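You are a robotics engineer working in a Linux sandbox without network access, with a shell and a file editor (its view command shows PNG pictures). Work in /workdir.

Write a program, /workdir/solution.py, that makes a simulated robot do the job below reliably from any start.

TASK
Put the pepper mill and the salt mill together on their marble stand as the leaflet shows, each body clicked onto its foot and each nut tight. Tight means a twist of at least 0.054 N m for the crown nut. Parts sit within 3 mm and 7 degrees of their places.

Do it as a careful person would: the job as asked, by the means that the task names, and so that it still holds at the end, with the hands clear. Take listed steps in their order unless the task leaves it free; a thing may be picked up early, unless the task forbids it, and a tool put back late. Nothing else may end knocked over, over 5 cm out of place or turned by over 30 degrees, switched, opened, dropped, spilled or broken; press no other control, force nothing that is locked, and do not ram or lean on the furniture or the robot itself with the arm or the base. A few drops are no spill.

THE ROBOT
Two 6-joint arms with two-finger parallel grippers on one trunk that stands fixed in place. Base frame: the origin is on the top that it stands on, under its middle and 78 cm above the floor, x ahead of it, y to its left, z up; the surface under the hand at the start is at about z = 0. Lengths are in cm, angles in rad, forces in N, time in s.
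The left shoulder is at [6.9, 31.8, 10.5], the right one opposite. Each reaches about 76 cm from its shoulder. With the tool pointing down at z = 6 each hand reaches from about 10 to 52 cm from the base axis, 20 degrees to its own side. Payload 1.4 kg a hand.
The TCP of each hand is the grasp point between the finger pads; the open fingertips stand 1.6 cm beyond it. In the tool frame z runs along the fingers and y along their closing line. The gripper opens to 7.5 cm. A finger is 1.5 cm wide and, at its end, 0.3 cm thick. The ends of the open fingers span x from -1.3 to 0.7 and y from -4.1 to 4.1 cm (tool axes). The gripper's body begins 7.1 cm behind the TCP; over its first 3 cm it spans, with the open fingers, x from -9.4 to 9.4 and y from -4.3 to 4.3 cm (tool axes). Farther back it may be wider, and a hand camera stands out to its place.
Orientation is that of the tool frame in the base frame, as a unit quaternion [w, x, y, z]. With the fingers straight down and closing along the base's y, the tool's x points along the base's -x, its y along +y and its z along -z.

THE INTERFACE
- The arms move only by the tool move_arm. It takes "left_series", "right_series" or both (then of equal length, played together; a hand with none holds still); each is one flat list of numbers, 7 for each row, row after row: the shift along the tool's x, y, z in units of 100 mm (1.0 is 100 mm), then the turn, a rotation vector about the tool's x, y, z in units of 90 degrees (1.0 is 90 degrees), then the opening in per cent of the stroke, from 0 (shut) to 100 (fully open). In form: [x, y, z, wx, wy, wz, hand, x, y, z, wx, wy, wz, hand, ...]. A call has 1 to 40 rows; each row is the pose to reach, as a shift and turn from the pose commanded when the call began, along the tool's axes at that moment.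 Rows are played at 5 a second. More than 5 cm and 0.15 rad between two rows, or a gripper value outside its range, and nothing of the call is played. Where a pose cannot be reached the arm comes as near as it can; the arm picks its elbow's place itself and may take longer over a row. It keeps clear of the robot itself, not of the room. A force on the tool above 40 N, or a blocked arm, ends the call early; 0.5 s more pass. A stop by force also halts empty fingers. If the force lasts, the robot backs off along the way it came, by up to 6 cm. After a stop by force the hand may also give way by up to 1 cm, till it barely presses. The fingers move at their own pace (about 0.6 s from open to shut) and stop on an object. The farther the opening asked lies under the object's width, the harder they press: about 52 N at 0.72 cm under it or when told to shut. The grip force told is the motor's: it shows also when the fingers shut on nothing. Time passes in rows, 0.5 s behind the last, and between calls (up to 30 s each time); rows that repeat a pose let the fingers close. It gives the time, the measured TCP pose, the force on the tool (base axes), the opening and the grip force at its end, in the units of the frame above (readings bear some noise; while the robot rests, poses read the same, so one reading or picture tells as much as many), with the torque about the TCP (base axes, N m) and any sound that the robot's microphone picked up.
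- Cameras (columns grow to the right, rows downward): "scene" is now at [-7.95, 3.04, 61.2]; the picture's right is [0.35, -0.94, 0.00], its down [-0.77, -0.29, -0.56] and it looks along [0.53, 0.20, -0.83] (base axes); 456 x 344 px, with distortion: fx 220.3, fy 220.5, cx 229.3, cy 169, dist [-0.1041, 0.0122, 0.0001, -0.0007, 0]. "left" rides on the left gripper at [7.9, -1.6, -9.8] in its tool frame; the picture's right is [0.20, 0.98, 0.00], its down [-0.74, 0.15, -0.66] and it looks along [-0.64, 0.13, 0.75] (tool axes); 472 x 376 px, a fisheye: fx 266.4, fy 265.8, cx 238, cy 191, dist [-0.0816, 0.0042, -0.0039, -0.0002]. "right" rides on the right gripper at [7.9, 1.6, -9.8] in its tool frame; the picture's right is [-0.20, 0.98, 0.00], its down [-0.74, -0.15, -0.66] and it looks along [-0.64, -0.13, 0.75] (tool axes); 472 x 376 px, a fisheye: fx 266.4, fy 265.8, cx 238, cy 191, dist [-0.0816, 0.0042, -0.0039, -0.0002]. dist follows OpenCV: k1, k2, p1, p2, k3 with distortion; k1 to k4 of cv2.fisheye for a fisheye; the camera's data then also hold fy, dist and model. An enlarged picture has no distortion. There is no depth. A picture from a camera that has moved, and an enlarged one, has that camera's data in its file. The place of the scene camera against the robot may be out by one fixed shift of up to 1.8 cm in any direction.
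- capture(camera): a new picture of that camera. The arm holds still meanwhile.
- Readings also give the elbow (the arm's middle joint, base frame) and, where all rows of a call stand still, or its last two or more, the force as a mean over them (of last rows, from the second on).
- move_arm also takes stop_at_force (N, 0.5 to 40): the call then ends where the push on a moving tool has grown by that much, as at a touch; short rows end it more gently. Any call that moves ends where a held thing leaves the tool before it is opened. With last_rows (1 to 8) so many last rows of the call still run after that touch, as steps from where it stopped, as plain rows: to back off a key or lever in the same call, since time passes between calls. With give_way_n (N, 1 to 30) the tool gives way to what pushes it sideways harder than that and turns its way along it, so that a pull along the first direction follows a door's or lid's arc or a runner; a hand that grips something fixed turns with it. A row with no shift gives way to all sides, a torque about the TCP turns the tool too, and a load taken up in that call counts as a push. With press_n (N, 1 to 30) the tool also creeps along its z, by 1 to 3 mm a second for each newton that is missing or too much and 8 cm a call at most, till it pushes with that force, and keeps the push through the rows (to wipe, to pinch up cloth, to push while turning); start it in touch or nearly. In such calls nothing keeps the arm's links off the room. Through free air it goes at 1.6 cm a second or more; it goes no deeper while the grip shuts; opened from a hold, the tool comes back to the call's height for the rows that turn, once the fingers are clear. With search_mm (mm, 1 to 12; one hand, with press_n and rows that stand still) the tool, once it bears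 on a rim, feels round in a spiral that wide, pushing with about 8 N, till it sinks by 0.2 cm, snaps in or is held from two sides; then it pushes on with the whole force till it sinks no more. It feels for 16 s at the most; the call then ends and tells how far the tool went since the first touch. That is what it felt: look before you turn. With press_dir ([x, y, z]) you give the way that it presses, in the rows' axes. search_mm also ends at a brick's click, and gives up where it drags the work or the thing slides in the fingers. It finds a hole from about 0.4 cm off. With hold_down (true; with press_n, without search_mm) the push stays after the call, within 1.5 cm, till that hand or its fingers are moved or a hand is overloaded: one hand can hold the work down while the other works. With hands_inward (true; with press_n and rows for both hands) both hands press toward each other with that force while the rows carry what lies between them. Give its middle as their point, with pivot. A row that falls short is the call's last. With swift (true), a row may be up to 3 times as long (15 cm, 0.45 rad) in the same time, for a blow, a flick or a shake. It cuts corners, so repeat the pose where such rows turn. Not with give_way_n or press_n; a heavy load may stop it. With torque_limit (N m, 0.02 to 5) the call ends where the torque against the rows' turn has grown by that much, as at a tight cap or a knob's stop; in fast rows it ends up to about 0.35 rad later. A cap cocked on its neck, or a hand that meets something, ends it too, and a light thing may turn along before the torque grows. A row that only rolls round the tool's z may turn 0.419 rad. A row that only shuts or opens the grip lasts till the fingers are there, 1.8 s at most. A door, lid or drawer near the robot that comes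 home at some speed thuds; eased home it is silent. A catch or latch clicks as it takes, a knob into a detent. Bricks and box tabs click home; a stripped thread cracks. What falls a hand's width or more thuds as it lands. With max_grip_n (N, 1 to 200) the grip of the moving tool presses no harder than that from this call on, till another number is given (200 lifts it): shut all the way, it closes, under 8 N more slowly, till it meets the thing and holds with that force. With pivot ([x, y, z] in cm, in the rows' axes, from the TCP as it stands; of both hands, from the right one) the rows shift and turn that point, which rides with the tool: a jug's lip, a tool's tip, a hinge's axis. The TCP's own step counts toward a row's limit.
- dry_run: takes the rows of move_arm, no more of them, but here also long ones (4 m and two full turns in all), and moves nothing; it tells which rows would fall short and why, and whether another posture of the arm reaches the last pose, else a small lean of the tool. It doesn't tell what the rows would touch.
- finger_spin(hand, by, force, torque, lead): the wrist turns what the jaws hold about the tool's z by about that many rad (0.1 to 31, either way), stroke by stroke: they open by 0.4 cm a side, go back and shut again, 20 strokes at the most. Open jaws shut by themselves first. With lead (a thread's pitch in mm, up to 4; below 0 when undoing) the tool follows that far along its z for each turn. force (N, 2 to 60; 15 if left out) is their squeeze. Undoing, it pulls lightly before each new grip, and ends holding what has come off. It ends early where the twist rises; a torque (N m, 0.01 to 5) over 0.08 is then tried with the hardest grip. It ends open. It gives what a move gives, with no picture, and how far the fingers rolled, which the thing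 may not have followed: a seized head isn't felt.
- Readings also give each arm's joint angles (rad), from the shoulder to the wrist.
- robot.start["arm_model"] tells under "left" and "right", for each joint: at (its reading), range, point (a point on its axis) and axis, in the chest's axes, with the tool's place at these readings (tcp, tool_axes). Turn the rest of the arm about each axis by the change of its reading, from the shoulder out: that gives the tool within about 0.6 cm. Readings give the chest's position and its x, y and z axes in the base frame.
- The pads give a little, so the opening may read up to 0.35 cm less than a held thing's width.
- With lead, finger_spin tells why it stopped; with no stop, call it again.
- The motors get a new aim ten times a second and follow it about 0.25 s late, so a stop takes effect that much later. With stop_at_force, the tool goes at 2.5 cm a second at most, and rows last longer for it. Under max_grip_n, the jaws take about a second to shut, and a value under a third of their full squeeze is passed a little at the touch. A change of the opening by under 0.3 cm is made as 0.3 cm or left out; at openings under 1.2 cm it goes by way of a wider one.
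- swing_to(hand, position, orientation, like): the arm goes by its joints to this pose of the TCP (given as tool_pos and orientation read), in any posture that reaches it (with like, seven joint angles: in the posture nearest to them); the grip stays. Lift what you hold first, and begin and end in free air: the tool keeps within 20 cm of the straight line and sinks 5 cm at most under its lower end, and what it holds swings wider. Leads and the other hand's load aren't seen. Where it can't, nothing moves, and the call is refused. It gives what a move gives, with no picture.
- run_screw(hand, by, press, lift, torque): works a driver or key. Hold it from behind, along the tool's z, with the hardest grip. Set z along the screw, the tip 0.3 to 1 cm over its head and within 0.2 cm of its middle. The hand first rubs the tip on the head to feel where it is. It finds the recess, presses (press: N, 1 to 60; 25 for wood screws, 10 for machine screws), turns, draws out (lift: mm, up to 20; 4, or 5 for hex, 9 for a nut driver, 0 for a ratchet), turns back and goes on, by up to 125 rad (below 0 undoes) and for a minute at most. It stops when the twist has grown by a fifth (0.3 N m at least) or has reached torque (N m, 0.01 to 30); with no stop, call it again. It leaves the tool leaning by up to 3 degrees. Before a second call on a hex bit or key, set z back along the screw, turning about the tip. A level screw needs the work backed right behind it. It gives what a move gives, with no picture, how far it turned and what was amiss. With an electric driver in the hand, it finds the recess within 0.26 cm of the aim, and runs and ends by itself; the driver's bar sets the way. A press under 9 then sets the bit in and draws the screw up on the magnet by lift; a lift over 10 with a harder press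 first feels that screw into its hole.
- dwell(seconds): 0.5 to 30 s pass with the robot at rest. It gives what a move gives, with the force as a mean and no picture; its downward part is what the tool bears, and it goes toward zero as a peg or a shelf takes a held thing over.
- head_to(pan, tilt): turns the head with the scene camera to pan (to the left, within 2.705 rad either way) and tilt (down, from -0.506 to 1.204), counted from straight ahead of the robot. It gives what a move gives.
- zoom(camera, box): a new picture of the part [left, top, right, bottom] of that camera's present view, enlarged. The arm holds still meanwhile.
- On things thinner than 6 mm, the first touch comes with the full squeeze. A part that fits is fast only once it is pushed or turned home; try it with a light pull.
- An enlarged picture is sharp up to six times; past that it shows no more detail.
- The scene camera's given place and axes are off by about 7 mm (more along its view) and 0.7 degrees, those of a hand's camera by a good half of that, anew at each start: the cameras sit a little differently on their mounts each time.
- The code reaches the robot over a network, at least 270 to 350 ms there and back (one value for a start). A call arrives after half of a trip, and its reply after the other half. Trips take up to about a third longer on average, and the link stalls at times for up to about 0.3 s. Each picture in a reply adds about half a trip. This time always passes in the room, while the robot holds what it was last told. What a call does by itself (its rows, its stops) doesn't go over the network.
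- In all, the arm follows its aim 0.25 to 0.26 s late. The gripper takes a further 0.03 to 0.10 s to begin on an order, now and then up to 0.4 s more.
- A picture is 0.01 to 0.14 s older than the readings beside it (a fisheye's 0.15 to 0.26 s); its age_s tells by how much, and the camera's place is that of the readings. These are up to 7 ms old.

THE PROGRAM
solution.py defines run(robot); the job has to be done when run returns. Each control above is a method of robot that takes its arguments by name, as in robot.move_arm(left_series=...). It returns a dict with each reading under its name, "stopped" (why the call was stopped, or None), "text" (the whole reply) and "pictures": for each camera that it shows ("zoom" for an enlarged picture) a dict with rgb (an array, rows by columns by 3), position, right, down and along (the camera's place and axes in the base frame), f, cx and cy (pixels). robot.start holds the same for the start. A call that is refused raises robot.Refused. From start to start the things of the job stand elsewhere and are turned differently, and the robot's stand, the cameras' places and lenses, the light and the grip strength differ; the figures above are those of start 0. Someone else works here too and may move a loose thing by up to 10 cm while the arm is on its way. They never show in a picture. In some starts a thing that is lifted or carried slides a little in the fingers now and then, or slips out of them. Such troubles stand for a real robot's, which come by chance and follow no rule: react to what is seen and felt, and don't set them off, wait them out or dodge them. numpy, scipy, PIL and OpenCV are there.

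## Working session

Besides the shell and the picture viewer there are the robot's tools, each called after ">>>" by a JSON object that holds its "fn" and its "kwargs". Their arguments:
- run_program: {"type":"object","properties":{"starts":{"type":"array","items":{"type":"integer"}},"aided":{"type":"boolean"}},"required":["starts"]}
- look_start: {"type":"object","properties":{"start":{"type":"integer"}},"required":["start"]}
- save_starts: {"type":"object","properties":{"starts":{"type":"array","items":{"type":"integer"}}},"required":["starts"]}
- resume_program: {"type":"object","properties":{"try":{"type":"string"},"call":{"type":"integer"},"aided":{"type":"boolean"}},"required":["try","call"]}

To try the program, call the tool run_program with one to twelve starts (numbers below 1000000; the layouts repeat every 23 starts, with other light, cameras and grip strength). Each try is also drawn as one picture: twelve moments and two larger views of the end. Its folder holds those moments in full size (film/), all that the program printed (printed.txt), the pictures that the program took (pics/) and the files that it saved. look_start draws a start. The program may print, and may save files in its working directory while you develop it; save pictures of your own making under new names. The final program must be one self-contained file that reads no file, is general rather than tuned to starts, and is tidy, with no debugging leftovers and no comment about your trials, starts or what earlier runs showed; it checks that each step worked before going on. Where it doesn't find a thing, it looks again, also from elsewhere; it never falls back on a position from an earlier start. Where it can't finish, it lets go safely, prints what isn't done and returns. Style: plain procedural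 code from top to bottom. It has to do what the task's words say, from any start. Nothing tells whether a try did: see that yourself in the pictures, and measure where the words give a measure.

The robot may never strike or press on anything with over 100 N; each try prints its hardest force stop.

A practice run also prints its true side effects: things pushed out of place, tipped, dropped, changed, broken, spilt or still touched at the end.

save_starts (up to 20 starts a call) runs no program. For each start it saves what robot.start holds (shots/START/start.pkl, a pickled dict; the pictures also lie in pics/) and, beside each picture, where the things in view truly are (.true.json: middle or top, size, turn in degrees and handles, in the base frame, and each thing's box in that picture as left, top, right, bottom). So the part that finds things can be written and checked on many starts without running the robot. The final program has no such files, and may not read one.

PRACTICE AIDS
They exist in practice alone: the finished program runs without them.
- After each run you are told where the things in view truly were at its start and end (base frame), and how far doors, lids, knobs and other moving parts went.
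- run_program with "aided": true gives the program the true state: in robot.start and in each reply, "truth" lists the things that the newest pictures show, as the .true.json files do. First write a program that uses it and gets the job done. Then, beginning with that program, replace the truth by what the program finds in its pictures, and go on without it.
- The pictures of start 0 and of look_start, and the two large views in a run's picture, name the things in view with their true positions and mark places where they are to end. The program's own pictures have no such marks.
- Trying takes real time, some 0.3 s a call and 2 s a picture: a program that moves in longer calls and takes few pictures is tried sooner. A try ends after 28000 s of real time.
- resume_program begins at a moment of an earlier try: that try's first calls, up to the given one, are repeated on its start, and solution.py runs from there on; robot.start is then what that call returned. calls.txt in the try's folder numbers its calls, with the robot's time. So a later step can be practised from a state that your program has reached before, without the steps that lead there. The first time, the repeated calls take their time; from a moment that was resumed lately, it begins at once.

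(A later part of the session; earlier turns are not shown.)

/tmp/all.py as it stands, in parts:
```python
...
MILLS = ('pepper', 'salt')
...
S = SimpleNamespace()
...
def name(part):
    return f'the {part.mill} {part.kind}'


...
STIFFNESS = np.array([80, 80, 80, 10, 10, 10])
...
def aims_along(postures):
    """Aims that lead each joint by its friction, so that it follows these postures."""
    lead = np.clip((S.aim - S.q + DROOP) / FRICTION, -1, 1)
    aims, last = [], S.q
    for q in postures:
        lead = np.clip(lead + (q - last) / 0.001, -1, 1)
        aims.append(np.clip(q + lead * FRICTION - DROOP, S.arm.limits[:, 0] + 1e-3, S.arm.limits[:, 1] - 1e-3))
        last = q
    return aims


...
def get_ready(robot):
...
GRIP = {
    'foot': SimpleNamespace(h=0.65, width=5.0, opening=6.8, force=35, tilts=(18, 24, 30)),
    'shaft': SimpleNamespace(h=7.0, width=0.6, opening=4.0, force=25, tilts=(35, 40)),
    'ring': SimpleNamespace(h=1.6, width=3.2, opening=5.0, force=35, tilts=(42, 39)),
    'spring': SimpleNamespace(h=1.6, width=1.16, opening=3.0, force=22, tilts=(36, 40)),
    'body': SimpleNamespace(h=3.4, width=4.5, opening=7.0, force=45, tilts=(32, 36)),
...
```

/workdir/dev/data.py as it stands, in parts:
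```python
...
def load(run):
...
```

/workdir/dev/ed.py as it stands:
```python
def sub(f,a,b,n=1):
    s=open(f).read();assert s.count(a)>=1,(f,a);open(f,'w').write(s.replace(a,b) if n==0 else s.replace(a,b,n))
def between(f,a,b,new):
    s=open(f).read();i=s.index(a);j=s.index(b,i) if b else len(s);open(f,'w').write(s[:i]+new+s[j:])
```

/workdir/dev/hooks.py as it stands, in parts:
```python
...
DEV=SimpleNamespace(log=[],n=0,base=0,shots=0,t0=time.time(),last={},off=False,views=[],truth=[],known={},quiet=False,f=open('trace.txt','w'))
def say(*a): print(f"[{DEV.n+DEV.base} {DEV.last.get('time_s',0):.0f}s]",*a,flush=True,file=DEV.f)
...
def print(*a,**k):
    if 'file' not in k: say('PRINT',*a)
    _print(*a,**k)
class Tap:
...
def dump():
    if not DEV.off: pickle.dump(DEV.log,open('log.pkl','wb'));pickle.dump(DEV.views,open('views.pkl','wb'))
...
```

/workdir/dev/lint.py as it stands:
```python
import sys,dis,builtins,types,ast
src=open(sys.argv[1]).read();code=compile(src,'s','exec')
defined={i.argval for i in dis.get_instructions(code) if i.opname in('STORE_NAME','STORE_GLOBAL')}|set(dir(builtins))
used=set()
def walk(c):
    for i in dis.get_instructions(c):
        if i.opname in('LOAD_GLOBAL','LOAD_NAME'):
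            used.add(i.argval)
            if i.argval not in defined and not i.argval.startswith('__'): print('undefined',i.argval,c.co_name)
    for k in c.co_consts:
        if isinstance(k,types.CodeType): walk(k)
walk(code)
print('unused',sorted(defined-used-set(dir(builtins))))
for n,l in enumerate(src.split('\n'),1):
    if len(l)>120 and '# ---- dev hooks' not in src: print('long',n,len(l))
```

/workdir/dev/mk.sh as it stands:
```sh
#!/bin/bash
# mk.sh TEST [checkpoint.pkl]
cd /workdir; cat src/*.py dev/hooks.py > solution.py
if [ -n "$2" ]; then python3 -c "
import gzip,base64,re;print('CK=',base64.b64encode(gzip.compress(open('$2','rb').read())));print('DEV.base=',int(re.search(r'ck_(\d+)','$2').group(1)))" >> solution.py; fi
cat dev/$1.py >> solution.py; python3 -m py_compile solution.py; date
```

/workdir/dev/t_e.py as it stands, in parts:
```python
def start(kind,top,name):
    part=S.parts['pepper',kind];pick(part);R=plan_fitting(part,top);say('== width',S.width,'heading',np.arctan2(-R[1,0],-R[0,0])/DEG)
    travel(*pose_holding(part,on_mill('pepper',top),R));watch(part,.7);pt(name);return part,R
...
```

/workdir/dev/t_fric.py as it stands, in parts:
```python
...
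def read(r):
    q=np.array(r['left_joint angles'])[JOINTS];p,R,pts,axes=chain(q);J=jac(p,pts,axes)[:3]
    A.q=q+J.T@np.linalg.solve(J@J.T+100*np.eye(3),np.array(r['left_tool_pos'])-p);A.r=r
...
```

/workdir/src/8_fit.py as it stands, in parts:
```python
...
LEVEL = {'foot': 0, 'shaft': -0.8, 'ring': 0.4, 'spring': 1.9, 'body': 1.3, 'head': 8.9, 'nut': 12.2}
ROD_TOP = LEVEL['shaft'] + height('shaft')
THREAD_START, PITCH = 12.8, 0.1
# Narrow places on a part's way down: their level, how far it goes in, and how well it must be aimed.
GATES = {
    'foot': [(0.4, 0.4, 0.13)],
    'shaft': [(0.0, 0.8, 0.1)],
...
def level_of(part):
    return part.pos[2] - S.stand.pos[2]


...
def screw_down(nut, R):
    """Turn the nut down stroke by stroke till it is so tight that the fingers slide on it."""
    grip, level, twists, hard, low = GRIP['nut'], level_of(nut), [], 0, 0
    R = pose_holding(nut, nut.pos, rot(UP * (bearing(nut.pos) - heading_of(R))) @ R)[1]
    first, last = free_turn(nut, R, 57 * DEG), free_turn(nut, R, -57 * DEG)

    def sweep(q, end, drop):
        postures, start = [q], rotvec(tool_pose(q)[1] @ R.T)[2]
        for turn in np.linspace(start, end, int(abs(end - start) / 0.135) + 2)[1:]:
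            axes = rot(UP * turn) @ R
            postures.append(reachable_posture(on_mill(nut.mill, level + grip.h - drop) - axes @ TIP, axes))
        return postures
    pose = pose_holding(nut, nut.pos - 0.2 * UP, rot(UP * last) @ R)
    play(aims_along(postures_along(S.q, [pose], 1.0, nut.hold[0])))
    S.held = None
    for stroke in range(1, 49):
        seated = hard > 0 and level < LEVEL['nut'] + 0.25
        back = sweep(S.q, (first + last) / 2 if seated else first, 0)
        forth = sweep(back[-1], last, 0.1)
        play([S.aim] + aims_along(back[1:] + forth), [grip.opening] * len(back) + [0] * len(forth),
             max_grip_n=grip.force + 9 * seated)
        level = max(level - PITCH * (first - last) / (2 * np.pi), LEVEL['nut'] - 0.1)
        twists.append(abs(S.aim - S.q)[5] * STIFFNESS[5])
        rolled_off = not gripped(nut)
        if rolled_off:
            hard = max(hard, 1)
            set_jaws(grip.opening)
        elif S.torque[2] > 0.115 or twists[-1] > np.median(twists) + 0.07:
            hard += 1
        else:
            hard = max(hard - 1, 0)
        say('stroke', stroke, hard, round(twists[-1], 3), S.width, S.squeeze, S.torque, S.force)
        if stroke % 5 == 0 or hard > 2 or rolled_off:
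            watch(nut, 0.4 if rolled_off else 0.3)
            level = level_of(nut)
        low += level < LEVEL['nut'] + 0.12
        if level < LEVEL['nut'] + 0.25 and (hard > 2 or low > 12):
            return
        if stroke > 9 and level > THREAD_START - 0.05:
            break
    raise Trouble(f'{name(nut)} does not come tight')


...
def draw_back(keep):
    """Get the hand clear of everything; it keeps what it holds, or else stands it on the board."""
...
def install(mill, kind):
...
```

```bash
cd /workdir && sed -n '/#### install salt nut/,$p' runs/026_start57/trace.txt | cut -c1-230; python3 - <<'E'
import pickle
log=pickle.load(open('/workdir/runs/026_start57/log.pkl','rb'))
for n,k,r in log[::-1]:
    if n=='zoom':
        for t in r['truth']:
            if 'nut' in t['name'] or 'shaft' in t['name']: print(t)
        break
E
```

```text
[438 1102s] #### install salt nut
[440 1110s] sight nut d [-0.37 -0.08  0.47] z 0.47 s 0.8 off [-0.51 -0.03 -1.98] | E[-0.4  -0.1   0.47] y-90 t0 L-2.0
[442 1113s] sight nut d [ 0.11 -0.02 -0.15] z 0.32 s 0.79 off [ 0.29  0.11 -0.09] | E[-0.29 -0.12  0.32] y-90 t0 L-2.0
[444 1120s] trim [0.3  0.13] -> [0.03 0.03] 2
[445 1122s] dip 0.19 0.21
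[447 1126s] == picked the salt nut 1.58 heading 16
[447 1126s] fit heading -29
[450 1134s] watch nut d [ 0.6  -0.21  0.02] L 14.78 off [ 0.3  -0.19] lean [-0.   0.3] tip [-0.01  0.01] s 0.92 0.58 [0.9, 0.9] | E[0.   0.01 0.08] y-135 t1 L14.7
[453 1145s] trim [-0.34  0.11] -> [-0.12 -0.06] 2
[455 1145s] watch nut d [-0.33 -0.08 -0.07] L 13.76 off [-0.44  0.01] lean [ 2.6 -1.4] tip [0.05 0.03] s 0.9 0.44 [0.9, 0.7] | E[-0.01 -0.01  0.06] y-136 t2 L13.7
[457 1154s] trim [0.3  0.04] -> [ 0.07 -0.03] 2
[459 1154s] watch nut d [ 0.02  0.01 -0.02] L 13.8 off [-0.21  0.1 ] lean [ 2.4 -1.8] tip [0.   0.01] s 0.89 0.48 [0.9, 0.9] | E[ 0.02 -0.03  0.  ] y-136 t2 L13.8
[460 1158s] dip 1.2 1.0
[462 1158s] watch nut d [-0.   -0.03  0.05] L 12.85 off [0.17 0.01] lean [ 3.4 -1.2] tip [0.03 0.06] s 0.95 0.5 [0.9, 0.4] | E[ 0.02 -0.    0.05] y-136 t1 L12.8
[464 1172s] stroke 1 0 0.45 1.58 25.2 [-0.01, -0.01, 0.04] [-3.0, -1.9, -0.5]
[465 1182s] stroke 2 0 0.509 1.6 24.2 [0.02, -0.05, 0.04] [-3.4, -0.7, -0.4]
[466 1191s] stroke 3 0 0.49 1.6 24.2 [0.04, -0.01, 0.06] [-1.4, -1.2, 0.0]
[467 1200s] stroke 4 0 0.508 1.6 24.6 [-0.01, 0.0, 0.05] [-2.1, -1.0, 0.3]
[468 1210s] stroke 5 0 0.51 1.6 24.5 [0.05, 0.0, 0.06] [-2.1, 0.2, 0.2]
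[470 1210s] watch nut d [-0.1  -0.09 -0.16] L 12.68 off [ 0.07 -0.08] lean [2.1 0.1] tip [0.01 0.  ] s 0.88 0.47 [0.9, 0.1] | E[ 0.1   0.03 -0.02] y-20 t1 L12.7
[471 1221s] stroke 6 0 0.558 1.6 24.1 [0.01, 0.01, 0.03] [-2.7, -0.6, -0.3]
[472 1230s] stroke 7 0 0.318 1.6 24.1 [-0.01, -0.05, 0.07] [-2.8, -0.8, -0.3]
[473 1240s] stroke 8 0 0.249 1.6 23.8 [-0.01, -0.05, 0.07] [-2.3, -0.8, 0.1]
[474 1249s] stroke 9 0 0.559 1.58 24.7 [0.01, -0.02, 0.08] [-2.8, -1.0, -0.2]
[475 1258s] stroke 10 0 0.548 1.58 24.3 [0.0, -0.02, 0.06] [-2.2, -1.1, -0.1]
[477 1258s] watch nut d [-0.08  0.06 -0.16] L 12.53 off [-0.01 -0.02] lean [1.4 0.7] tip [0. 0.] s 0.91 0.57 [0.9, 0.0] | E[ 0.01 -0.01  0.03] y130 t0 L12.5
[478 1269s] stroke 11 0 0.542 1.6 24.8 [0.0, -0.03, 0.03] [-2.3, -1.7, 0.1]
[479 1279s] stroke 12 0 0.523 1.6 24.1 [0.02, -0.03, 0.09] [-2.7, -0.9, 1.6]
[480 1288s] stroke 13 0 0.481 1.6 25.1 [0.03, -0.03, 0.06] [-2.9, -0.5, 0.5]
[481 1297s] stroke 14 0 0.332 1.6 24.9 [0.01, -0.06, 0.06] [-3.6, -1.1, 0.4]
[482 1307s] stroke 15 0 0.541 1.6 23.6 [0.01, -0.01, 0.05] [-2.5, -1.4, -0.1]
[484 1307s] watch nut d [ 0.04  0.09 -0.15] L 12.38 off [0.03 0.08] lean [1.  0.6] tip [0. 0.] s 0.97 0.57 [0.9, 0.0] | E[ 0.04 -0.01  0.08] y-80 t0 L12.4
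[485 1318s] stroke 16 0 0.514 1.6 24.4 [0.0, -0.03, 0.03] [-2.5, -1.1, 0.2]
[486 1327s] stroke 17 0 0.534 1.6 24.2 [0.0, -0.02, 0.05] [-2.5, -0.7, -0.4]
[487 1336s] stroke 18 0 0.514 1.6 24.6 [0.01, -0.08, 0.01] [-1.0, -0.7, -0.6]
[488 1346s] stroke 19 1 0.604 1.6 25.4 [0.02, -0.01, 0.09] [-2.6, -1.4, 0.1]
[489 1352s] stroke 20 2 0.604 1.6 30.7 [0.05, 0.0, 0.09] [-2.3, -1.1, -0.2]
[491 1352s] watch nut d [-0.03  0.04 -0.11] L 12.27 off [-0.    0.12] lean [0.6 1. ] tip [0. 0.] s 0.9 0.55 [0.9, 0.0] | E[0.   0.04 0.07] y-145 t1 L12.2
[492 1360s] stroke 21 3 0.622 1.6 31.2 [0.08, -0.04, 0.1] [-3.0, 0.0, -0.7]
[494 1360s] watch nut d [ 0.04 -0.02 -0.01] L 12.26 off [0.04 0.1 ] lean [0.4 0.9] tip [0. 0.] s 0.95 0.53 [0.9, 0.0] | E[0.04 0.01 0.06] y-144 t0 L12.2
[498 1366s] watch nut d [0.01 0.04 0.08] L 12.28 off [0.01 0.04] lean [0.9 0.9] tip [0. 0.] s 0.87 0.6 [0.9, 0.0] | E[ 0.02 -0.04  0.08] y-142 t0 L12.2
[498 1366s] PRINT Both mills are assembled.
[499 1373s] real 3816 cpu 188
{'name': 'silver cone shaft', 'centre': [34.5, 35.1, 11.8], 'size': [2.2, 2.2, 14.0], 'yaw': -94.0, 'tilt': 0, 'foot_top_z': [4.8, 18.8]}
{'name': 'white cone shaft', 'centre': [34.5, 25.4, 11.8], 'size': [2.2, 2.2, 14.0], 'yaw': -96.0, 'tilt': 0, 'foot_top_z': [4.8, 18.8]}
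{'name': 'crown nut', 'centre': [34.5, 25.5, 18.6], 'size': [1.7, 1.7, 1.6], 'yaw': -142.0, 'tilt': 0, 'foot_top_z': [17.8, 19.4]}
{'name': 'crown nut', 'centre': [34.5, 35.1, 18.6], 'size': [1.7, 1.7, 1.6], 'yaw': -124.0, 'tilt': 0, 'foot_top_z': [17.8, 19.4]}
```

```bash
cd /workdir && cat > dev/nutend.py <<'E'
import pickle,glob,re,numpy as np
for d in sorted(glob.glob('/workdir/runs/02[46]_*')):
    try: log=pickle.load(open(d+'/log.pkl','rb'))
    except: continue
    tr=open(d+'/trace.txt').read()
    for mill in('pepper','salt'):
        m=re.search(r'#### install %s nut(.*?)(#### install|\Z)'%mill,tr,re.S)
        if not m: continue
        L=m.group(1).split('\n');st=[l for l in L if ' stroke ' in l]
        if not st: continue
        idx=lambda l:int(l[1:].split()[0])
        a,b=idx(st[0]),idx(st[-1])
        def truth(i,step):
            while 0<i<len(log):
                n,k,r=log[i]
                if n=='zoom' and k['camera']=='scene':
                    nuts=[t for t in r['truth'] if 'nut' in t['name'] and t['centre'][2]>15];sh=[t for t in r['truth'] if t['name']==('silver' if mill=='pepper' else 'white')+' cone shaft']
                    if sh and nuts:
                        nut=min(nuts,key=lambda t:abs(t['centre'][1]-sh[0]['centre'][1]));return nut['yaw'],sh[0]['yaw']
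                i+=step
            return np.nan,np.nan
        n0,s0=truth(a,-1);n1,s1=truth(b,1);n2,s2=truth(b+4,1)
        tq=[log[idx(l)][2]['left_wrist_torque'][2] for l in st];tw=[float(l.split()[5]) for l in st]
        w=lambda x:(x+180)%360-180
        print(d[-11:],mill[0],len(st),'over',w(n0-n1),w(n0-n2),'shaft',w(s0-s1),w(s0-s2),'rel',w(n0-s0-n1+s1),w(n0-s0-n2+s2),'dT',np.round(np.array(tq[-3:])-np.median(tq),2),'dW',np.round(np.array(tw[-3:])-np.median(tw),2))
E
python3 dev/nutend.py
```

```text
024_start39 p 21 over 9.0 7.0 shaft 8.0 6.0 rel 1.0 1.0 dT [ 0.   -0.07  0.07] dW [ 0.02 -0.51  0.08]
024_start39 s 20 over 10.0 6.0 shaft 10.0 5.0 rel 0.0 1.0 dT [0.02 0.17 0.15] dW [0.   0.17 0.09]
024_start42 p 21 over 8.0 5.0 shaft 9.0 5.0 rel -1.0 0.0 dT [0.   0.09 0.09] dW [-0.01  0.14  0.12]
024_start42 s 20 over 9.0 7.0 shaft 9.0 7.0 rel 0.0 0.0 dT [0.04 0.09 0.09] dW [0.03 0.17 0.13]
024_start44 p 22 over 8.0 6.0 shaft 8.0 6.0 rel 0.0 0.0 dT [0.05 0.05 0.08] dW [-0.16  0.12  0.07]
024_start44 s 20 over 8.0 6.0 shaft 9.0 6.0 rel -1.0 0.0 dT [0.   0.09 0.07] dW [-0.1   0.14 -0.1 ]
024_start48 p 21 over 8.0 6.0 shaft 8.0 6.0 rel 0.0 0.0 dT [-0.02  0.05  0.04] dW [0.04 0.09 0.09]
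024_start48 s 20 over 8.0 4.0 shaft 7.0 4.0 rel 1.0 0.0 dT [-0.04  0.11  0.06] dW [ 0.03  0.13 -0.11]
024_start49 p 28 over 9.0 5.0 shaft 9.0 5.0 rel 0.0 0.0 dT [-0.01  0.04  0.09] dW [0.01 0.1  0.08]
024_start49 s 25 over 11.0 7.0 shaft 10.0 7.0 rel 1.0 0.0 dT [0.02 0.03 0.13] dW [-0.05  0.08 -0.05]
024_start50 p 23 over 9.0 7.0 shaft 9.0 7.0 rel 0.0 0.0 dT [0.05 0.05 0.06] dW [-0.09  0.07  0.05]
024_start50 s 20 over 9.0 5.0 shaft 9.0 5.0 rel 0.0 0.0 dT [0.01 0.07 0.09] dW [ 0.06 -0.26  0.13]
024_start51 p 26 over 10.0 7.0 shaft 9.0 6.0 rel 1.0 1.0 dT [-0.02  0.14  0.12] dW [0.02 0.12 0.14]
024_start51 s 25 over 8.0 5.0 shaft 8.0 5.0 rel 0.0 0.0 dT [-0.04  0.06  0.07] dW [ 0.   -0.08  0.11]
024_start52 p 21 over 9.0 6.0 shaft 8.0 6.0 rel 1.0 0.0 dT [0.03 0.   0.07] dW [-0.12  0.11  0.08]
024_start52 s 21 over 10.0 4.0 shaft 10.0 5.0 rel 0.0 -1.0 dT [0.02 0.11 0.12] dW [0.01 0.09 0.11]
024_start54 p 20 over 9.0 4.0 shaft 10.0 4.0 rel -1.0 0.0 dT [-0.02  0.13  0.14] dW [-0.01  0.11 -0.26]
024_start54 s 21 over 10.0 3.0 shaft 10.0 3.0 rel 0.0 0.0 dT [-0.04  0.12  0.11] dW [-0.01  0.06  0.09]
026_start55 p 27 over 12.0 5.0 shaft 11.0 4.0 rel 1.0 1.0 dT [0.13 0.23 0.21] dW [0.11 0.21 0.19]
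026_start55 s 27 over 9.0 6.0 shaft 9.0 5.0 rel 0.0 1.0 dT [0.1  0.15 0.13] dW [0.14 0.01 0.18]
026_start57 p 22 over 7.0 5.0 shaft 8.0 5.0 rel -1.0 0.0 dT [0.05 0.06 0.07] dW [0.07 0.05 0.1 ]
026_start57 s 21 over 8.0 6.0 shaft 8.0 6.0 rel 0.0 0.0 dT [0.03 0.03 0.04] dW [0.09 0.09 0.11]
026_start58 p 21 over 11.0 4.0 shaft 11.0 5.0 rel 0.0 -1.0 dT [0.15 0.15 0.16] dW [0.12 0.16 0.17]
026_start58 s 21 over 9.0 6.0 shaft 9.0 6.0 rel 0.0 0.0 dT [0.03 0.1  0.08] dW [0.1  0.14 0.1 ]
026_start59 p 22 over 9.0 6.0 shaft 9.0 6.0 rel 0.0 0.0 dT [0.06 0.05 0.04] dW [0.08 0.12 0.12]
026_start59 s 25 over 9.0 6.0 shaft 9.0 6.0 rel 0.0 0.0 dT [0.02 0.08 0.11] dW [0.08 0.13 0.16]
026_start61 p 24 over 11.0 7.0 shaft 11.0 6.0 rel 0.0 1.0 dT [0.1  0.14 0.17] dW [0.16 0.21 0.26]
026_start61 s 22 over 11.0 7.0 shaft 11.0 7.0 rel 0.0 0.0 dT [0.05 0.13 0.12] dW [0.11 0.15 0.13]
026_start62 p 21 over 14.0 7.0 shaft 13.0 6.0 rel 1.0 1.0 dT [0.18 0.15 0.18] dW [0.12 0.14 0.13]
026_start62 s 21 over 10.0 5.0 shaft 10.0 5.0 rel 0.0 0.0 dT [0.09 0.17 0.13] dW [0.16 0.09 0.09]
026_start65 p 21 over 9.0 7.0 shaft 9.0 6.0 rel 0.0 1.0 dT [0.06 0.06 0.03] dW [0.11 0.09 0.11]
026_start65 s 21 over 10.0 6.0 shaft 9.0 6.0 rel 1.0 0.0 dT [0.09 0.1  0.13] dW [ 0.1  -0.11  0.04]
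026_start67 p 21 over 10.0 6.0 shaft 10.0 6.0 rel 0.0 0.0 dT [0.07 0.1  0.12] dW [-0.08  0.01  0.12]
026_start67 s 21 over 10.0 7.0 shaft 10.0 6.0 rel 0.0 1.0 dT [0.11 0.16 0.14] dW [-0.29  0.16  0.18]
026_start71 p 21 over 9.0 6.0 shaft 9.0 6.0 rel 0.0 0.0 dT [0.07 0.07 0.08] dW [ 0.09 -0.02  0.09]
026_start71 s 22 over 10.0 6.0 shaft 10.0 6.0 rel 0.0 0.0 dT [0.09 0.11 0.14] dW [0.1  0.08 0.12]
026_start72 p 24 over 9.0 6.0 shaft 9.0 6.0 rel 0.0 0.0 dT [0.1  0.1  0.16] dW [0.13 0.15 0.17]
026_start72 s 24 over 8.0 5.0 shaft 9.0 6.0 rel -1.0 -1.0 dT [0.09 0.1  0.12] dW [0.06 0.09 0.09]
026_start73 p 21 over 11.0 5.0 shaft 11.0 5.0 rel 0.0 0.0 dT [0.08 0.15 0.2 ] dW [-0.14 -0.12  0.18]
026_start73 s 21 over 10.0 5.0 shaft 10.0 5.0 rel 0.0 0.0 dT [0.1  0.14 0.15] dW [0.12 0.14 0.1 ]
```

```bash
cd /workdir && python3 - <<'E'
exec(open('dev/ed.py').read())
sub('src/2_arm.py',"S.arm.limits[:, 0] + 1e-3, S.arm.limits[:, 1] - 1e-3))","S.arm.limits[:, 0] + 0.012, S.arm.limits[:, 1] - 0.012))")
f='src/8_fit.py'
sub(f,"THREAD_START, PITCH = 12.8, 0.1\n","""THREAD_START, PITCH = 12.8, 0.1
# The twist (N m) to be read on a nut: the 0.054 asked for, and a margin for the reading's noise.
FIRM_TWIST = 0.095
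""")
sub(f,'''    """Turn the nut down stroke by stroke till it is so tight that the fingers slide on it."""
    grip, level, twists, hard, low = GRIP['nut'], level_of(nut), [], 0, 0
''','''    """Turn the nut down stroke by stroke till the fingers slide on it; grip harder while the twist is too small."""
    grip, level, lags, torques, hard, low = GRIP['nut'], level_of(nut), [], [], 0, 0
''')
sub(f,"max_grip_n=grip.force + 9 * seated)","max_grip_n=grip.force + 9 * seated * max(1, hard - 1))")
sub(f,"""        twists.append(abs(S.aim - S.q)[5] * STIFFNESS[5])
""","""        lags.append(abs(S.aim - S.q)[5] * STIFFNESS[5])
        torques.append(S.torque[2])
        twist = np.mean(torques[-2:]) - min(np.median(torques), 0.07)
""")
sub(f,"elif S.torque[2] > 0.115 or twists[-1] > np.median(twists) + 0.07:","elif torques[-1] > 0.115 or lags[-1] > np.median(lags) + 0.07:")
sub(f,"""        say('stroke', stroke, hard, round(twists[-1], 3), S.width, S.squeeze, S.torque, S.force)
""","")
sub(f,"""        if level < LEVEL['nut'] + 0.25 and (hard > 2 or low > 12):
            return
""","""        if level < LEVEL['nut'] + 0.25 and (hard > (2 if twist > FIRM_TWIST else 4) or low > 12):
            print(f'The twist on {name(nut)} reads {twist:.2f} N m.')
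            return
""")
E
cat src/*.py > /tmp/all.py; python3 dev/lint.py /tmp/all.py
cat > dev/t_nut.py <<'E'

_play1=play
def play(aims,openings=None,**k):
    try: return _play1(aims,openings,**k)
    finally:
        if 'max_grip_n' in k and len(aims)>5: say('stroke',k['max_grip_n'],0,round(abs(S.aim-S.q)[5]*10,3),S.width,S.squeeze,S.torque,S.force)
def run(robot):
    tap=Tap(robot)
    try:
        get_ready(tap)
        rng=np.random.default_rng(int(robot.start['pictures']['scene']['rgb'].sum())%100000+11)
        globals()['FIRM_TWIST']=9
        mill=str(rng.choice(MILLS))
        for kind in LEVEL: install(mill,kind)
        draw_back(False)
    except Exception: say(traceback.format_exc());raise
    finally: say('real',round(time.time()-DEV.t0),'cpu',round(time.process_time()));dump()
E
sed -n '/^def screw_down/,/^def backed_off/p' src/8_fit.py; dev/mk.sh t_nut
```

```text
unused ['run']
def screw_down(nut, R):
    """Turn the nut down stroke by stroke till the fingers slide on it; grip harder while the twist is too small."""
    grip, level, lags, torques, hard, low = GRIP['nut'], level_of(nut), [], [], 0, 0
    R = pose_holding(nut, nut.pos, rot(UP * (bearing(nut.pos) - heading_of(R))) @ R)[1]
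    first, last = free_turn(nut, R, 57 * DEG), free_turn(nut, R, -57 * DEG)

    def sweep(q, end, drop):
        postures, start = [q], rotvec(tool_pose(q)[1] @ R.T)[2]
        for turn in np.linspace(start, end, int(abs(end - start) / 0.135) + 2)[1:]:
            axes = rot(UP * turn) @ R
            postures.append(reachable_posture(on_mill(nut.mill, level + grip.h - drop) - axes @ TIP, axes))
        return postures

    pose = pose_holding(nut, nut.pos - 0.2 * UP, rot(UP * last) @ R)
    play(aims_along(postures_along(S.q, [pose], 1.0, nut.hold[0])))
    S.held = None
    for stroke in range(1, 49):
        seated = hard > 0 and level < LEVEL['nut'] + 0.25
        back = sweep(S.q, (first + last) / 2 if seated else first, 0)
        forth = sweep(back[-1], last, 0.1)
        play([S.aim] + aims_along(back[1:] + forth), [grip.opening] * len(back) + [0] * len(forth),
             max_grip_n=grip.force + 9 * seated * max(1, hard - 1))
        level = max(level - PITCH * (first - last) / (2 * np.pi), LEVEL['nut'] - 0.1)
        lags.append(abs(S.aim - S.q)[5] * STIFFNESS[5])
        torques.append(S.torque[2])
        twist = np.mean(torques[-2:]) - min(np.median(torques), 0.07)
        rolled_off = not gripped(nut)
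        if rolled_off:
            hard = max(hard, 1)
            set_jaws(grip.opening)
        elif torques[-1] > 0.115 or lags[-1] > np.median(lags) + 0.07:
            hard += 1
        else:
            hard = max(hard - 1, 0)
        if stroke % 5 == 0 or hard > 2 or rolled_off:
            watch(nut, 0.4 if rolled_off else 0.3)
            level = level_of(nut)
        low += level < LEVEL['nut'] + 0.12
        if level < LEVEL['nut'] + 0.25 and (hard > (2 if twist > FIRM_TWIST else 4) or low > 12):
            print(f'The twist on {name(nut)} reads {twist:.2f} N m.')
            return
        if stroke > 9 and level > THREAD_START - 0.05:
            break
    raise Trouble(f'{name(nut)} does not come tight')


def backed_off(P, R):
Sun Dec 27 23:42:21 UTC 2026
```

>>> {"fn": "run_program", "kwargs": {"starts": [55,57,59,61,62,65], "aided": true}}

```text
start 55: the program ran to its end; ended at 706 s after 278 calls; force stops 0; side effects: none; picture: runs/030_start55/film.png
truly, at the start (base frame, cm): pepper mill foot middle [35.0, 51.2, 4.6], turned -90.0 degrees; silver cone shaft middle [44.5, 43.8, 10.6], turned -90.0 degrees; silver burr ring middle [26.0, 59.7, 4.9], turned -90.0 degrees; mill spring middle [28.5, 53.7, 5.0], turned -90.0 degrees; pepper mill head middle [43.5, 59.4, 5.3], turned -90.0 degrees; salt mill foot middle [26.5, 15.7, 4.6], turned -90.0 degrees; white cone shaft middle [35.7, 15.0, 10.6], turned -90.0 degrees; white burr ring middle [26.5, 24.7, 4.9], turned -90.0 degrees; mill spring middle [28.5, 48.2, 5.0], turned -90.0 degrees; salt mill head middle [35.0, 59.4, 5.3], turned -90.0 degrees; pepper mill body middle [43.5, 51.2, 7.7], turned -90.0 degrees; crown nut middle [23.3, 53.7, 4.4], turned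 -90.0 degrees; salt mill body middle [43.5, 15.0, 7.7], turned -90.0 degrees; crown nut middle [23.3, 48.2, 4.4], turned -90.0 degrees; potato piece middle [40.7, -33.4, 3.4], turned -87.0 degrees; potato piece middle [45.7, -33.1, 3.7], turned -82.0 degrees
truly, at the end (base frame, cm): pepper mill foot middle [35.0, 51.2, 4.6], turned -90.0 degrees; silver cone shaft middle [44.5, 43.8, 10.6], turned -90.0 degrees; silver burr ring middle [26.0, 59.7, 4.9], turned -90.0 degrees; mill spring middle [28.5, 53.7, 5.0], turned -90.0 degrees; pepper mill head middle [43.5, 59.4, 5.3], turned -90.0 degrees; salt mill foot middle [39.5, 25.5, 6.6], turned -108.0 degrees; mill spring middle [39.5, 25.5, 8.9], turned -140.0 degrees; salt mill head middle [39.5, 25.6, 16.2], turned -159.0 degrees; pepper mill body middle [43.5, 51.2, 7.7], turned -90.0 degrees; crown nut middle [23.3, 53.7, 4.4], turned -90.0 degrees; salt mill body middle [39.5, 25.5, 11.0], turned -122.0 degrees; crown nut middle [39.5, 25.6, 18.6], turned -121.0 degrees; potato piece middle [40.7, -33.4, 3.4], turned -87.0 degrees; potato piece middle [45.7, -33.1, 3.7], turned -82.0 degrees; potato piece middle [43.9, -31.0, 2.3], turned -92.0 degrees; potato piece middle [42.2, -35.7, 2.9], turned -97.0 degrees
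The twist on the salt nut reads 0.26 N m.

start 57: the program ran to its end; ended at 699 s after 263 calls; force stops 0; side effects: none; picture: runs/030_start57/film.png
truly, at the start (base frame, cm): pepper mill foot middle [30.0, 51.2, 4.6], turned -90.0 degrees; silver cone shaft middle [39.5, 43.8, 10.6], turned -89.0 degrees; silver burr ring middle [21.0, 59.7, 4.9], turned -90.0 degrees; mill spring middle [23.5, 53.7, 5.0], turned -90.0 degrees; pepper mill head middle [38.5, 59.4, 5.3], turned -90.0 degrees; salt mill foot middle [21.5, 15.7, 4.6], turned -90.0 degrees; white cone shaft middle [30.7, 15.0, 10.6], turned -90.0 degrees; white burr ring middle [21.5, 24.7, 4.9], turned -90.0 degrees; mill spring middle [23.5, 48.2, 5.0], turned -90.0 degrees; salt mill head middle [30.0, 59.4, 5.3], turned -90.0 degrees; pepper mill body middle [38.5, 51.2, 7.7], turned -90.0 degrees; crown nut middle [18.3, 53.7, 4.4], turned -90.0 degrees; salt mill body middle [38.5, 15.0, 7.7], turned -90.0 degrees; crown nut middle [18.3, 48.2, 4.4], turned -90.0 degrees; small glass bowl middle [42.1, -21.6, 2.1], turned -90.0 degrees; butter wrapper middle [33.0, -21.1, 3.1], its own corners [[31.8, -19.0, 3.0], [30.9, -22.3, 3.1], [34.1, -23.2, 3.1], [35.0, -19.9, 3.0]], 100% lying open
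truly, at the end (base frame, cm): pepper mill foot middle [34.5, 35.1, 6.6], turned -94.0 degrees; silver cone shaft middle [34.5, 35.0, 11.8], turned -95.0 degrees; silver burr ring middle [34.5, 35.1, 7.3], turned 127.0 degrees; mill spring middle [34.5, 35.1, 8.9], turned 173.0 degrees; pepper mill head middle [34.5, 35.1, 16.2], turned -95.0 degrees; salt mill foot middle [21.5, 15.7, 4.6], turned -90.0 degrees; white cone shaft middle [30.7, 15.0, 10.6], turned -90.0 degrees; white burr ring middle [21.5, 24.7, 4.9], turned -90.0 degrees; mill spring middle [23.5, 48.2, 5.0], turned -90.0 degrees; salt mill head middle [30.0, 59.4, 5.3], turned -90.0 degrees; pepper mill body middle [34.5, 35.1, 11.0], turned 157.0 degrees; crown nut middle [34.5, 35.0, 18.6], turned 167.0 degrees; salt mill body middle [38.5, 15.0, 7.7], turned -90.0 degrees; crown nut middle [18.3, 48.2, 4.4], turned -90.0 degrees; small glass bowl middle [42.1, -21.6, 2.1], turned -90.0 degrees; butter wrapper middle [33.0, -21.1, 3.1], its own corners [[31.8, -19.0, 3.0], [30.9, -22.3, 3.1], [34.1, -23.2, 3.1], [35.0, -19.9, 3.0]], 100% lying open
The twist on the pepper nut reads 0.24 N m.

start 59: the program ran to its end; ended at 686 s after 270 calls; force stops 0; side effects: none; picture: runs/030_start59/film.png
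truly, at the start (base frame, cm): pepper mill foot middle [35.0, 46.2, 4.6], turned -90.0 degrees; silver cone shaft middle [44.5, 40.3, 10.7], turned -90.0 degrees; silver burr ring middle [26.0, 54.7, 4.9], turned -90.0 degrees; mill spring middle [28.5, 48.7, 5.0], turned -90.0 degrees; pepper mill head middle [43.5, 54.4, 5.3], turned -90.0 degrees; salt mill foot middle [26.5, 10.7, 4.6], turned -90.0 degrees; white cone shaft middle [35.7, 10.0, 10.6], turned -90.0 degrees; white burr ring middle [26.5, 19.7, 4.9], turned -90.0 degrees; mill spring middle [28.5, 43.2, 5.0], turned -90.0 degrees; salt mill head middle [35.0, 54.4, 5.3], turned -90.0 degrees; pepper mill body middle [43.5, 46.2, 7.7], turned -90.0 degrees; crown nut middle [23.3, 48.7, 4.4], turned -90.0 degrees; salt mill body middle [43.5, 10.0, 7.7], turned -90.0 degrees; crown nut middle [23.3, 43.2, 4.4], turned -90.0 degrees; butter wrapper middle [38.0, -26.1, 3.1], its own corners [[36.8, -24.0, 3.0], [35.9, -27.3, 3.1], [39.1, -28.2, 3.1], [40.0, -24.9, 3.0]], 100% lying open; small glass bowl middle [38.1, -25.9, 2.1], turned -90.0 degrees
truly, at the end (base frame, cm): pepper mill foot middle [35.0, 46.2, 4.6], turned -90.0 degrees; silver cone shaft middle [44.5, 38.7, 10.6], turned -89.0 degrees; silver burr ring middle [26.0, 54.7, 4.9], turned -90.0 degrees; mill spring middle [39.5, 20.4, 8.9], turned -151.0 degrees; pepper mill head middle [43.5, 54.4, 5.3], turned -90.0 degrees; salt mill foot middle [39.5, 20.4, 6.6], turned -121.0 degrees; mill spring middle [28.5, 43.2, 5.0], turned -90.0 degrees; salt mill head middle [39.5, 20.4, 16.2], turned -123.0 degrees; pepper mill body middle [43.5, 46.2, 7.7], turned -90.0 degrees; crown nut middle [23.3, 48.7, 4.4], turned -90.0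 degrees; salt mill body middle [39.5, 20.4, 11.0], turned -123.0 degrees; crown nut middle [39.5, 20.4, 18.6], turned -119.0 degrees; butter wrapper middle [38.0, -26.1, 3.1], its own corners [[36.8, -24.0, 3.0], [35.9, -27.3, 3.1], [39.1, -28.2, 3.1], [40.0, -24.9, 3.0]], 100% lying open; small glass bowl middle [38.1, -25.9, 2.1], turned -90.0 degrees; butter piece middle [38.0, -26.3, 1.8]; potato piece middle [43.9, -36.0, 2.3], turned -92.0 degrees
The twist on the salt nut reads 0.13 N m.

start 61: the program ran to its end; ended at 725 s after 282 calls; force stops 0; side effects: none; picture: runs/030_start61/film.png
truly, at the start (base frame, cm): pepper mill foot middle [30.0, 46.2, 4.6], turned -90.0 degrees; silver cone shaft middle [39.5, 40.6, 10.7], turned -87.0 degrees; silver burr ring middle [21.0, 54.7, 4.9], turned -90.0 degrees; mill spring middle [23.5, 48.7, 5.0], turned -90.0 degrees; pepper mill head middle [38.5, 54.4, 5.3], turned -90.0 degrees; salt mill foot middle [21.5, 10.7, 4.6], turned -90.0 degrees; white cone shaft middle [30.7, 10.0, 10.6], turned -90.0 degrees; white burr ring middle [21.5, 19.7, 4.9], turned -90.0 degrees; mill spring middle [23.5, 43.2, 5.0], turned -90.0 degrees; salt mill head middle [30.0, 54.4, 5.3], turned -90.0 degrees; pepper mill body middle [38.5, 46.2, 7.7], turned -90.0 degrees; crown nut middle [18.3, 48.7, 4.4], turned -90.0 degrees; salt mill body middle [38.5, 10.0, 7.7], turned -90.0 degrees; crown nut middle [18.3, 43.2, 4.4], turned -90.0 degrees; pepper mill head middle [50.8, -29.0, 16.0], turned to -0.0 degrees (shut 0.0, open 360.0); small glass bowl middle [42.1, -26.6, 2.1], turned -90.0 degrees
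truly, at the end (base frame, cm): pepper mill foot middle [34.6, 30.1, 6.6], turned -107.0 degrees; silver cone shaft middle [34.6, 30.1, 11.8], turned -179.0 degrees; silver burr ring middle [34.5, 30.1, 7.3], turned 135.0 degrees; mill spring middle [34.6, 30.1, 8.9], turned 177.0 degrees; pepper mill head middle [34.6, 30.1, 16.2], turned -102.0 degrees; salt mill foot middle [21.5, 10.7, 4.6], turned -90.0 degrees; white cone shaft middle [30.7, 10.0, 10.6], turned -90.0 degrees; white burr ring middle [21.5, 19.7, 4.9], turned -90.0 degrees; mill spring middle [23.5, 43.2, 5.0], turned -90.0 degrees; salt mill head middle [30.0, 54.4, 5.3], turned -90.0 degrees; pepper mill body middle [34.6, 30.1, 11.0], turned -147.0 degrees; crown nut middle [34.6, 30.1, 18.6], turned -103.0 degrees; salt mill body middle [38.5, 10.0, 7.7], turned -90.0 degrees; crown nut middle [18.3, 43.2, 4.4], turned -90.0 degrees; pepper mill head middle [50.8, -29.0, 16.0], turned to -0.0 degrees (shut 0.0, open 360.0); small glass bowl middle [42.1, -26.6, 2.1], turned -90.0 degrees
truly, parts that move: pepper mill head turns from 0 (shut) to 360 (open) degrees: -0 at the start, -0 to -0 on the way, -0 at the end
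The twist on the pepper nut reads 0.27 N m.

start 62: the program ran to its end; ended at 708 s after 280 calls; force stops 0; side effects: none; picture: runs/030_start62/film.png
truly, at the start (base frame, cm): pepper mill foot middle [35.0, 51.2, 4.6], turned -90.0 degrees; silver cone shaft middle [44.5, 43.8, 10.6], turned -88.0 degrees; silver burr ring middle [26.0, 59.7, 4.9], turned -90.0 degrees; mill spring middle [28.5, 53.7, 5.0], turned -90.0 degrees; pepper mill head middle [43.5, 59.4, 5.3], turned -90.0 degrees; salt mill foot middle [26.5, 15.7, 4.6], turned -90.0 degrees; white cone shaft middle [35.7, 15.0, 10.6], turned -90.0 degrees; white burr ring middle [26.5, 24.7, 4.9], turned -90.0 degrees; mill spring middle [28.5, 48.2, 5.0], turned -90.0 degrees; salt mill head middle [35.0, 59.4, 5.3], turned -90.0 degrees; pepper mill body middle [43.5, 51.2, 7.7], turned -90.0 degrees; crown nut middle [23.3, 53.7, 4.4], turned -90.0 degrees; salt mill body middle [43.5, 15.0, 7.7], turned -90.0 degrees; crown nut middle [23.3, 48.2, 4.4], turned -90.0 degrees; potato piece middle [40.7, -33.4, 3.4], turned -87.0 degrees; potato piece middle [45.7, -33.1, 3.7], turned -82.0 degrees
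truly, at the end (base frame, cm): pepper mill foot middle [39.5, 35.1, 6.6], turned -113.0 degrees; silver cone shaft middle [39.5, 35.1, 11.8], turned -91.0 degrees; silver burr ring middle [39.5, 35.1, 7.3], turned 121.0 degrees; pepper mill head middle [39.5, 35.2, 16.2], turned -116.0 degrees; salt mill foot middle [26.5, 15.7, 4.6], turned -90.0 degrees; white cone shaft middle [35.7, 15.0, 10.6], turned -90.0 degrees; white burr ring middle [26.5, 24.7, 4.9], turned -90.0 degrees; mill spring middle [28.5, 48.2, 5.0], turned -90.0 degrees; salt mill head middle [35.0, 59.4, 5.3], turned -90.0 degrees; pepper mill body middle [39.5, 35.1, 11.0], turned -141.0 degrees; crown nut middle [39.5, 35.1, 18.6], turned -97.0 degrees; salt mill body middle [43.5, 15.0, 7.7], turned -90.0 degrees; crown nut middle [23.3, 48.2, 4.4], turned -90.0 degrees; potato piece middle [40.7, -33.4, 3.4], turned -87.0 degrees; potato piece middle [45.7, -33.1, 3.7], turned -82.0 degrees; potato piece middle [43.9, -31.0, 2.3], turned -92.0 degrees
The twist on the pepper nut reads 0.26 N m.

start 65: the program ran to its end; ended at 714 s after 270 calls; force stops 0; side effects: none; picture: runs/030_start65/film.png
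truly, at the start (base frame, cm): pepper mill foot middle [30.0, 46.2, 4.6], turned -90.0 degrees; silver cone shaft middle [39.5, 38.8, 10.6], turned -90.0 degrees; silver burr ring middle [21.0, 54.7, 4.9], turned -90.0 degrees; mill spring middle [23.5, 48.7, 5.0], turned -90.0 degrees; pepper mill head middle [38.5, 54.4, 5.3], turned -90.0 degrees; salt mill foot middle [21.5, 10.7, 4.6], turned -90.0 degrees; white cone shaft middle [30.7, 10.0, 10.6], turned -90.0 degrees; white burr ring middle [21.5, 19.7, 4.9], turned -90.0 degrees; mill spring middle [23.5, 43.2, 5.0], turned -90.0 degrees; salt mill head middle [30.0, 54.4, 5.3], turned -90.0 degrees; pepper mill body middle [38.5, 46.4, 7.7], turned -86.0 degrees; crown nut middle [18.3, 48.7, 4.4], turned -90.0 degrees; salt mill body middle [38.5, 10.0, 7.7], turned -90.0 degrees; crown nut middle [18.3, 43.2, 4.4], turned -90.0 degrees; small glass bowl middle [42.1, -26.6, 2.1], turned -90.0 degrees; pepper mill head middle [50.8, -29.0, 16.0], turned to 0.0 degrees (shut 0.0, open 360.0)
truly, at the end (base frame, cm): pepper mill foot middle [30.0, 46.2, 4.6], turned -90.0 degrees; silver cone shaft middle [39.5, 38.8, 10.6], turned -90.0 degrees; silver burr ring middle [21.0, 54.7, 4.9], turned -90.0 degrees; mill spring middle [23.5, 48.7, 5.0], turned -90.0 degrees; pepper mill head middle [38.5, 54.4, 5.3], turned -90.0 degrees; salt mill foot middle [34.5, 20.5, 6.6], turned -119.0 degrees; mill spring middle [34.5, 20.4, 8.9], turned 154.0 degrees; salt mill head middle [34.5, 20.5, 16.2], turned -127.0 degrees; pepper mill body middle [38.5, 46.4, 7.7], turned -86.0 degrees; crown nut middle [18.3, 48.7, 4.4], turned -90.0 degrees; salt mill body middle [34.5, 20.5, 11.0], turned -134.0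 degrees; crown nut middle [34.5, 20.4, 18.6], turned -138.0 degrees; small glass bowl middle [42.1, -26.6, 2.1], turned -90.0 degrees; pepper mill head middle [50.8, -29.0, 16.0], turned to 0.0 degrees (shut 0.0, open 360.0); butter wrapper middle [33.0, -26.1, 3.1], its own corners [[31.8, -24.0, 3.0], [30.9, -27.3, 3.1], [34.1, -28.2, 3.1], [35.0, -24.9, 3.0]], 100% lying open; potato piece middle [41.9, -35.8, 2.5], turned -91.0 degrees
truly, parts that move: pepper mill head turns from 0 (shut) to 360 (open) degrees: 0 at the start, 0 to 0 on the way, 0 at the end
The twist on the salt nut reads 0.26 N m.
```

```bash
cd /workdir; for s in 55 57 59 61 62 65; do echo == $s; grep -h "stroke\|TEXT\|STOP" runs/030_start$s/trace.txt | tail -n 8 | cut -c1-150; tail -n1 runs/030_start$s/trace.txt; done; grep -il "crack" runs/030*/trace.txt; sed -i 's/02\[46\]_\*/030_*/' dev/nutend.py; python3 dev/nutend.py
```

```text
== 55
[258 642s] stroke 25 0 0.459 1.58 20.2 [-0.02, -0.03, 0.07] [-2.7, -0.9, -0.3]
[261 652s] stroke 25 0 0.45 1.58 21.2 [0.02, -0.07, 0.05] [-3.3, -1.3, -0.1]
[262 660s] stroke 25 0 0.491 1.58 22.2 [0.01, -0.11, 0.05] [-2.9, -0.7, -1.0]
[263 669s] stroke 25 0 0.589 1.61 21.5 [0.04, -0.02, 0.14] [-3.5, -0.6, -0.9]
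[264 674s] stroke 34 0 0.561 1.61 29.6 [0.07, -0.06, 0.17] [-4.8, -1.0, -0.3]
[265 680s] stroke 34 0 0.569 1.61 29.6 [0.03, -0.02, 0.18] [-4.0, -0.1, 0.2]
[268 688s] stroke 43 0 0.651 1.58 43.9 [0.04, -0.04, 0.26] [-4.1, -0.4, -0.3]
[271 696s] stroke 52 0 0.722 1.58 56.1 [0.04, 0.0, 0.37] [-4.5, -0.8, -0.9]
[278 706s] real 1905 cpu 88
== 57
[243 628s] stroke 25 0 0.469 1.6 23.7 [0.03, 0.01, 0.03] [-1.3, -1.8, -0.1]
[244 637s] stroke 25 0 0.498 1.61 23.9 [0.03, -0.01, 0.03] [-2.6, -2.0, 0.2]
[245 646s] stroke 25 0 0.538 1.6 23.9 [0.0, -0.05, 0.03] [-1.6, -2.2, 0.1]
[246 655s] stroke 25 0 0.469 1.61 25.1 [0.01, 0.0, 0.14] [-1.3, -1.5, 0.5]
[247 662s] stroke 34 0 0.657 1.6 31.0 [0.07, -0.01, 0.17] [-1.9, -1.8, 0.8]
[250 669s] stroke 34 0 0.657 1.6 31.0 [0.05, -0.02, 0.14] [-1.7, -1.5, 0.2]
[253 679s] stroke 43 0 0.695 1.58 42.0 [0.03, 0.01, 0.28] [-1.8, -1.1, 1.2]
[256 686s] stroke 52 0 0.556 1.58 51.8 [0.04, 0.01, 0.32] [-1.9, -2.0, -0.1]
[263 698s] real 1746 cpu 75
== 59
[250 620s] stroke 25 0 0.532 1.59 21.8 [0.01, -0.05, 0.03] [-3.1, -0.9, 0.0]
[251 629s] stroke 25 0 0.564 1.59 21.2 [-0.02, -0.04, 0.04] [-3.8, -0.9, -1.0]
[252 638s] stroke 25 0 0.481 1.59 21.1 [0.0, -0.09, 0.07] [-3.5, -1.2, 1.3]
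[253 647s] stroke 25 0 0.602 1.59 22.7 [0.02, -0.04, 0.09] [-4.2, -0.4, 0.1]
[256 655s] stroke 34 0 0.642 1.59 32.1 [0.05, 0.01, 0.13] [-2.8, -0.7, -0.2]
[257 660s] stroke 34 0 0.642 1.59 32.2 [0.07, -0.03, 0.09] [-3.3, -0.2, -0.1]
[260 668s] stroke 43 0 0.475 1.59 35.6 [0.01, -0.05, 0.15] [-3.5, -0.4, -0.3]
[263 675s] stroke 52 0 0.702 1.59 47.4 [0.06, -0.04, 0.21] [-3.9, -0.5, -0.5]
[270 686s] real 1865 cpu 82
== 61
[262 661s] stroke 25 0 0.503 1.58 21.1 [0.01, -0.04, 0.06] [-2.1, -1.4, 0.3]
[263 670s] stroke 25 0 0.471 1.58 25.6 [-0.01, -0.01, 0.02] [-2.2, -2.2, -0.1]
[266 680s] stroke 25 0 0.323 1.58 21.5 [0.01, -0.04, 0.09] [-3.0, -1.9, 0.5]
[267 689s] stroke 25 0 0.362 1.62 22.1 [0.01, -0.02, 0.17] [-1.9, -1.8, 0.4]
[268 695s] stroke 34 0 0.693 1.58 31.3 [0.07, -0.05, 0.23] [-2.1, -1.6, -1.8]
[269 701s] stroke 34 0 0.712 1.58 32.5 [0.04, -0.04, 0.22] [-4.2, -2.3, -2.1]
[272 708s] stroke 43 0 0.745 1.58 42.3 [0.07, 0.02, 0.31] [-2.2, -1.3, -1.3]
[275 715s] stroke 52 0 0.81 1.58 54.3 [0.05, 0.02, 0.36] [-3.4, -1.9, -1.5]
[282 725s] real 1978 cpu 82
== 62
[260 639s] stroke 25 0 0.36 1.58 21.0 [0.0, -0.05, 0.02] [-2.3, -2.9, -0.5]
[261 649s] stroke 25 0 0.499 1.6 25.9 [0.02, -0.04, 0.04] [-1.5, -2.5, -0.5]
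[262 658s] stroke 25 0 0.56 1.6 25.8 [0.0, -0.06, 0.05] [-2.6, -1.8, 1.1]
[263 667s] stroke 25 0 0.63 1.6 27.3 [0.06, 0.02, 0.14] [-1.9, -1.9, 0.8]
[264 674s] stroke 34 0 0.629 1.6 32.3 [0.05, -0.02, 0.19] [-3.8, -2.2, -0.2]
[267 682s] stroke 34 0 0.381 1.6 32.3 [0.01, -0.04, 0.17] [-2.7, -2.8, 0.4]
[270 689s] stroke 43 0 0.706 1.58 44.0 [0.01, 0.0, 0.3] [-2.4, -2.4, -0.3]
[273 696s] stroke 52 0 0.791 1.58 52.7 [0.06, -0.02, 0.35] [-1.5, -2.5, 0.3]
[280 708s] real 1774 cpu 80
== 65
[250 639s] stroke 25 0 0.492 1.58 25.8 [0.03, -0.06, 0.09] [-2.4, -0.7, -0.5]
[251 649s] stroke 25 0 0.532 1.58 26.0 [-0.04, -0.08, 0.05] [-3.7, -0.6, 0.4]
[252 658s] stroke 25 0 0.532 1.58 25.5 [0.04, -0.09, 0.07] [-1.6, -1.0, 0.0]
[253 668s] stroke 25 0 0.68 1.58 25.5 [0.04, -0.05, 0.2] [-3.5, -1.0, -0.7]
[254 674s] stroke 34 0 0.681 1.58 30.5 [0.03, 0.01, 0.22] [-3.1, -0.1, 0.4]
[257 683s] stroke 34 0 0.692 1.58 30.8 [0.04, -0.04, 0.2] [-2.6, -1.0, -0.2]
[260 692s] stroke 43 0 0.763 1.57 41.3 [-0.02, -0.01, 0.31] [-3.4, -0.8, -0.2]
[263 700s] stroke 52 0 0.759 1.57 53.0 [-0.01, -0.02, 0.34] [-1.9, -0.4, 0.3]
[270 714s] real 1986 cpu 87
030_start55 s 27 over 12.0 -4.0 shaft 12.0 -4.0 rel 0.0 0.0 dT [0.12 0.2  0.31] dW [0.11 0.19 0.26]
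030_start57 p 23 over 14.0 7.0 shaft 14.0 7.0 rel 0.0 0.0 dT [0.08 0.22 0.26] dW [0.15 0.18 0.05]
030_start59 s 24 over 10.0 6.0 shaft 9.0 5.0 rel 1.0 1.0 dT [0.04 0.1  0.16] dW [ 0.13 -0.04  0.19]
030_start61 p 26 over 14.0 0.0 shaft 14.0 0.0 rel 0.0 0.0 dT [0.16 0.25 0.3 ] dW [0.2  0.23 0.3 ]
030_start62 p 23 over 13.0 1.0 shaft 12.0 1.0 rel 1.0 0.0 dT [0.11 0.24 0.29] dW [-0.13  0.2   0.28]
030_start65 s 23 over 13.0 6.0 shaft 13.0 6.0 rel 0.0 0.0 dT [0.13 0.24 0.27] dW [0.19 0.26 0.25]
```

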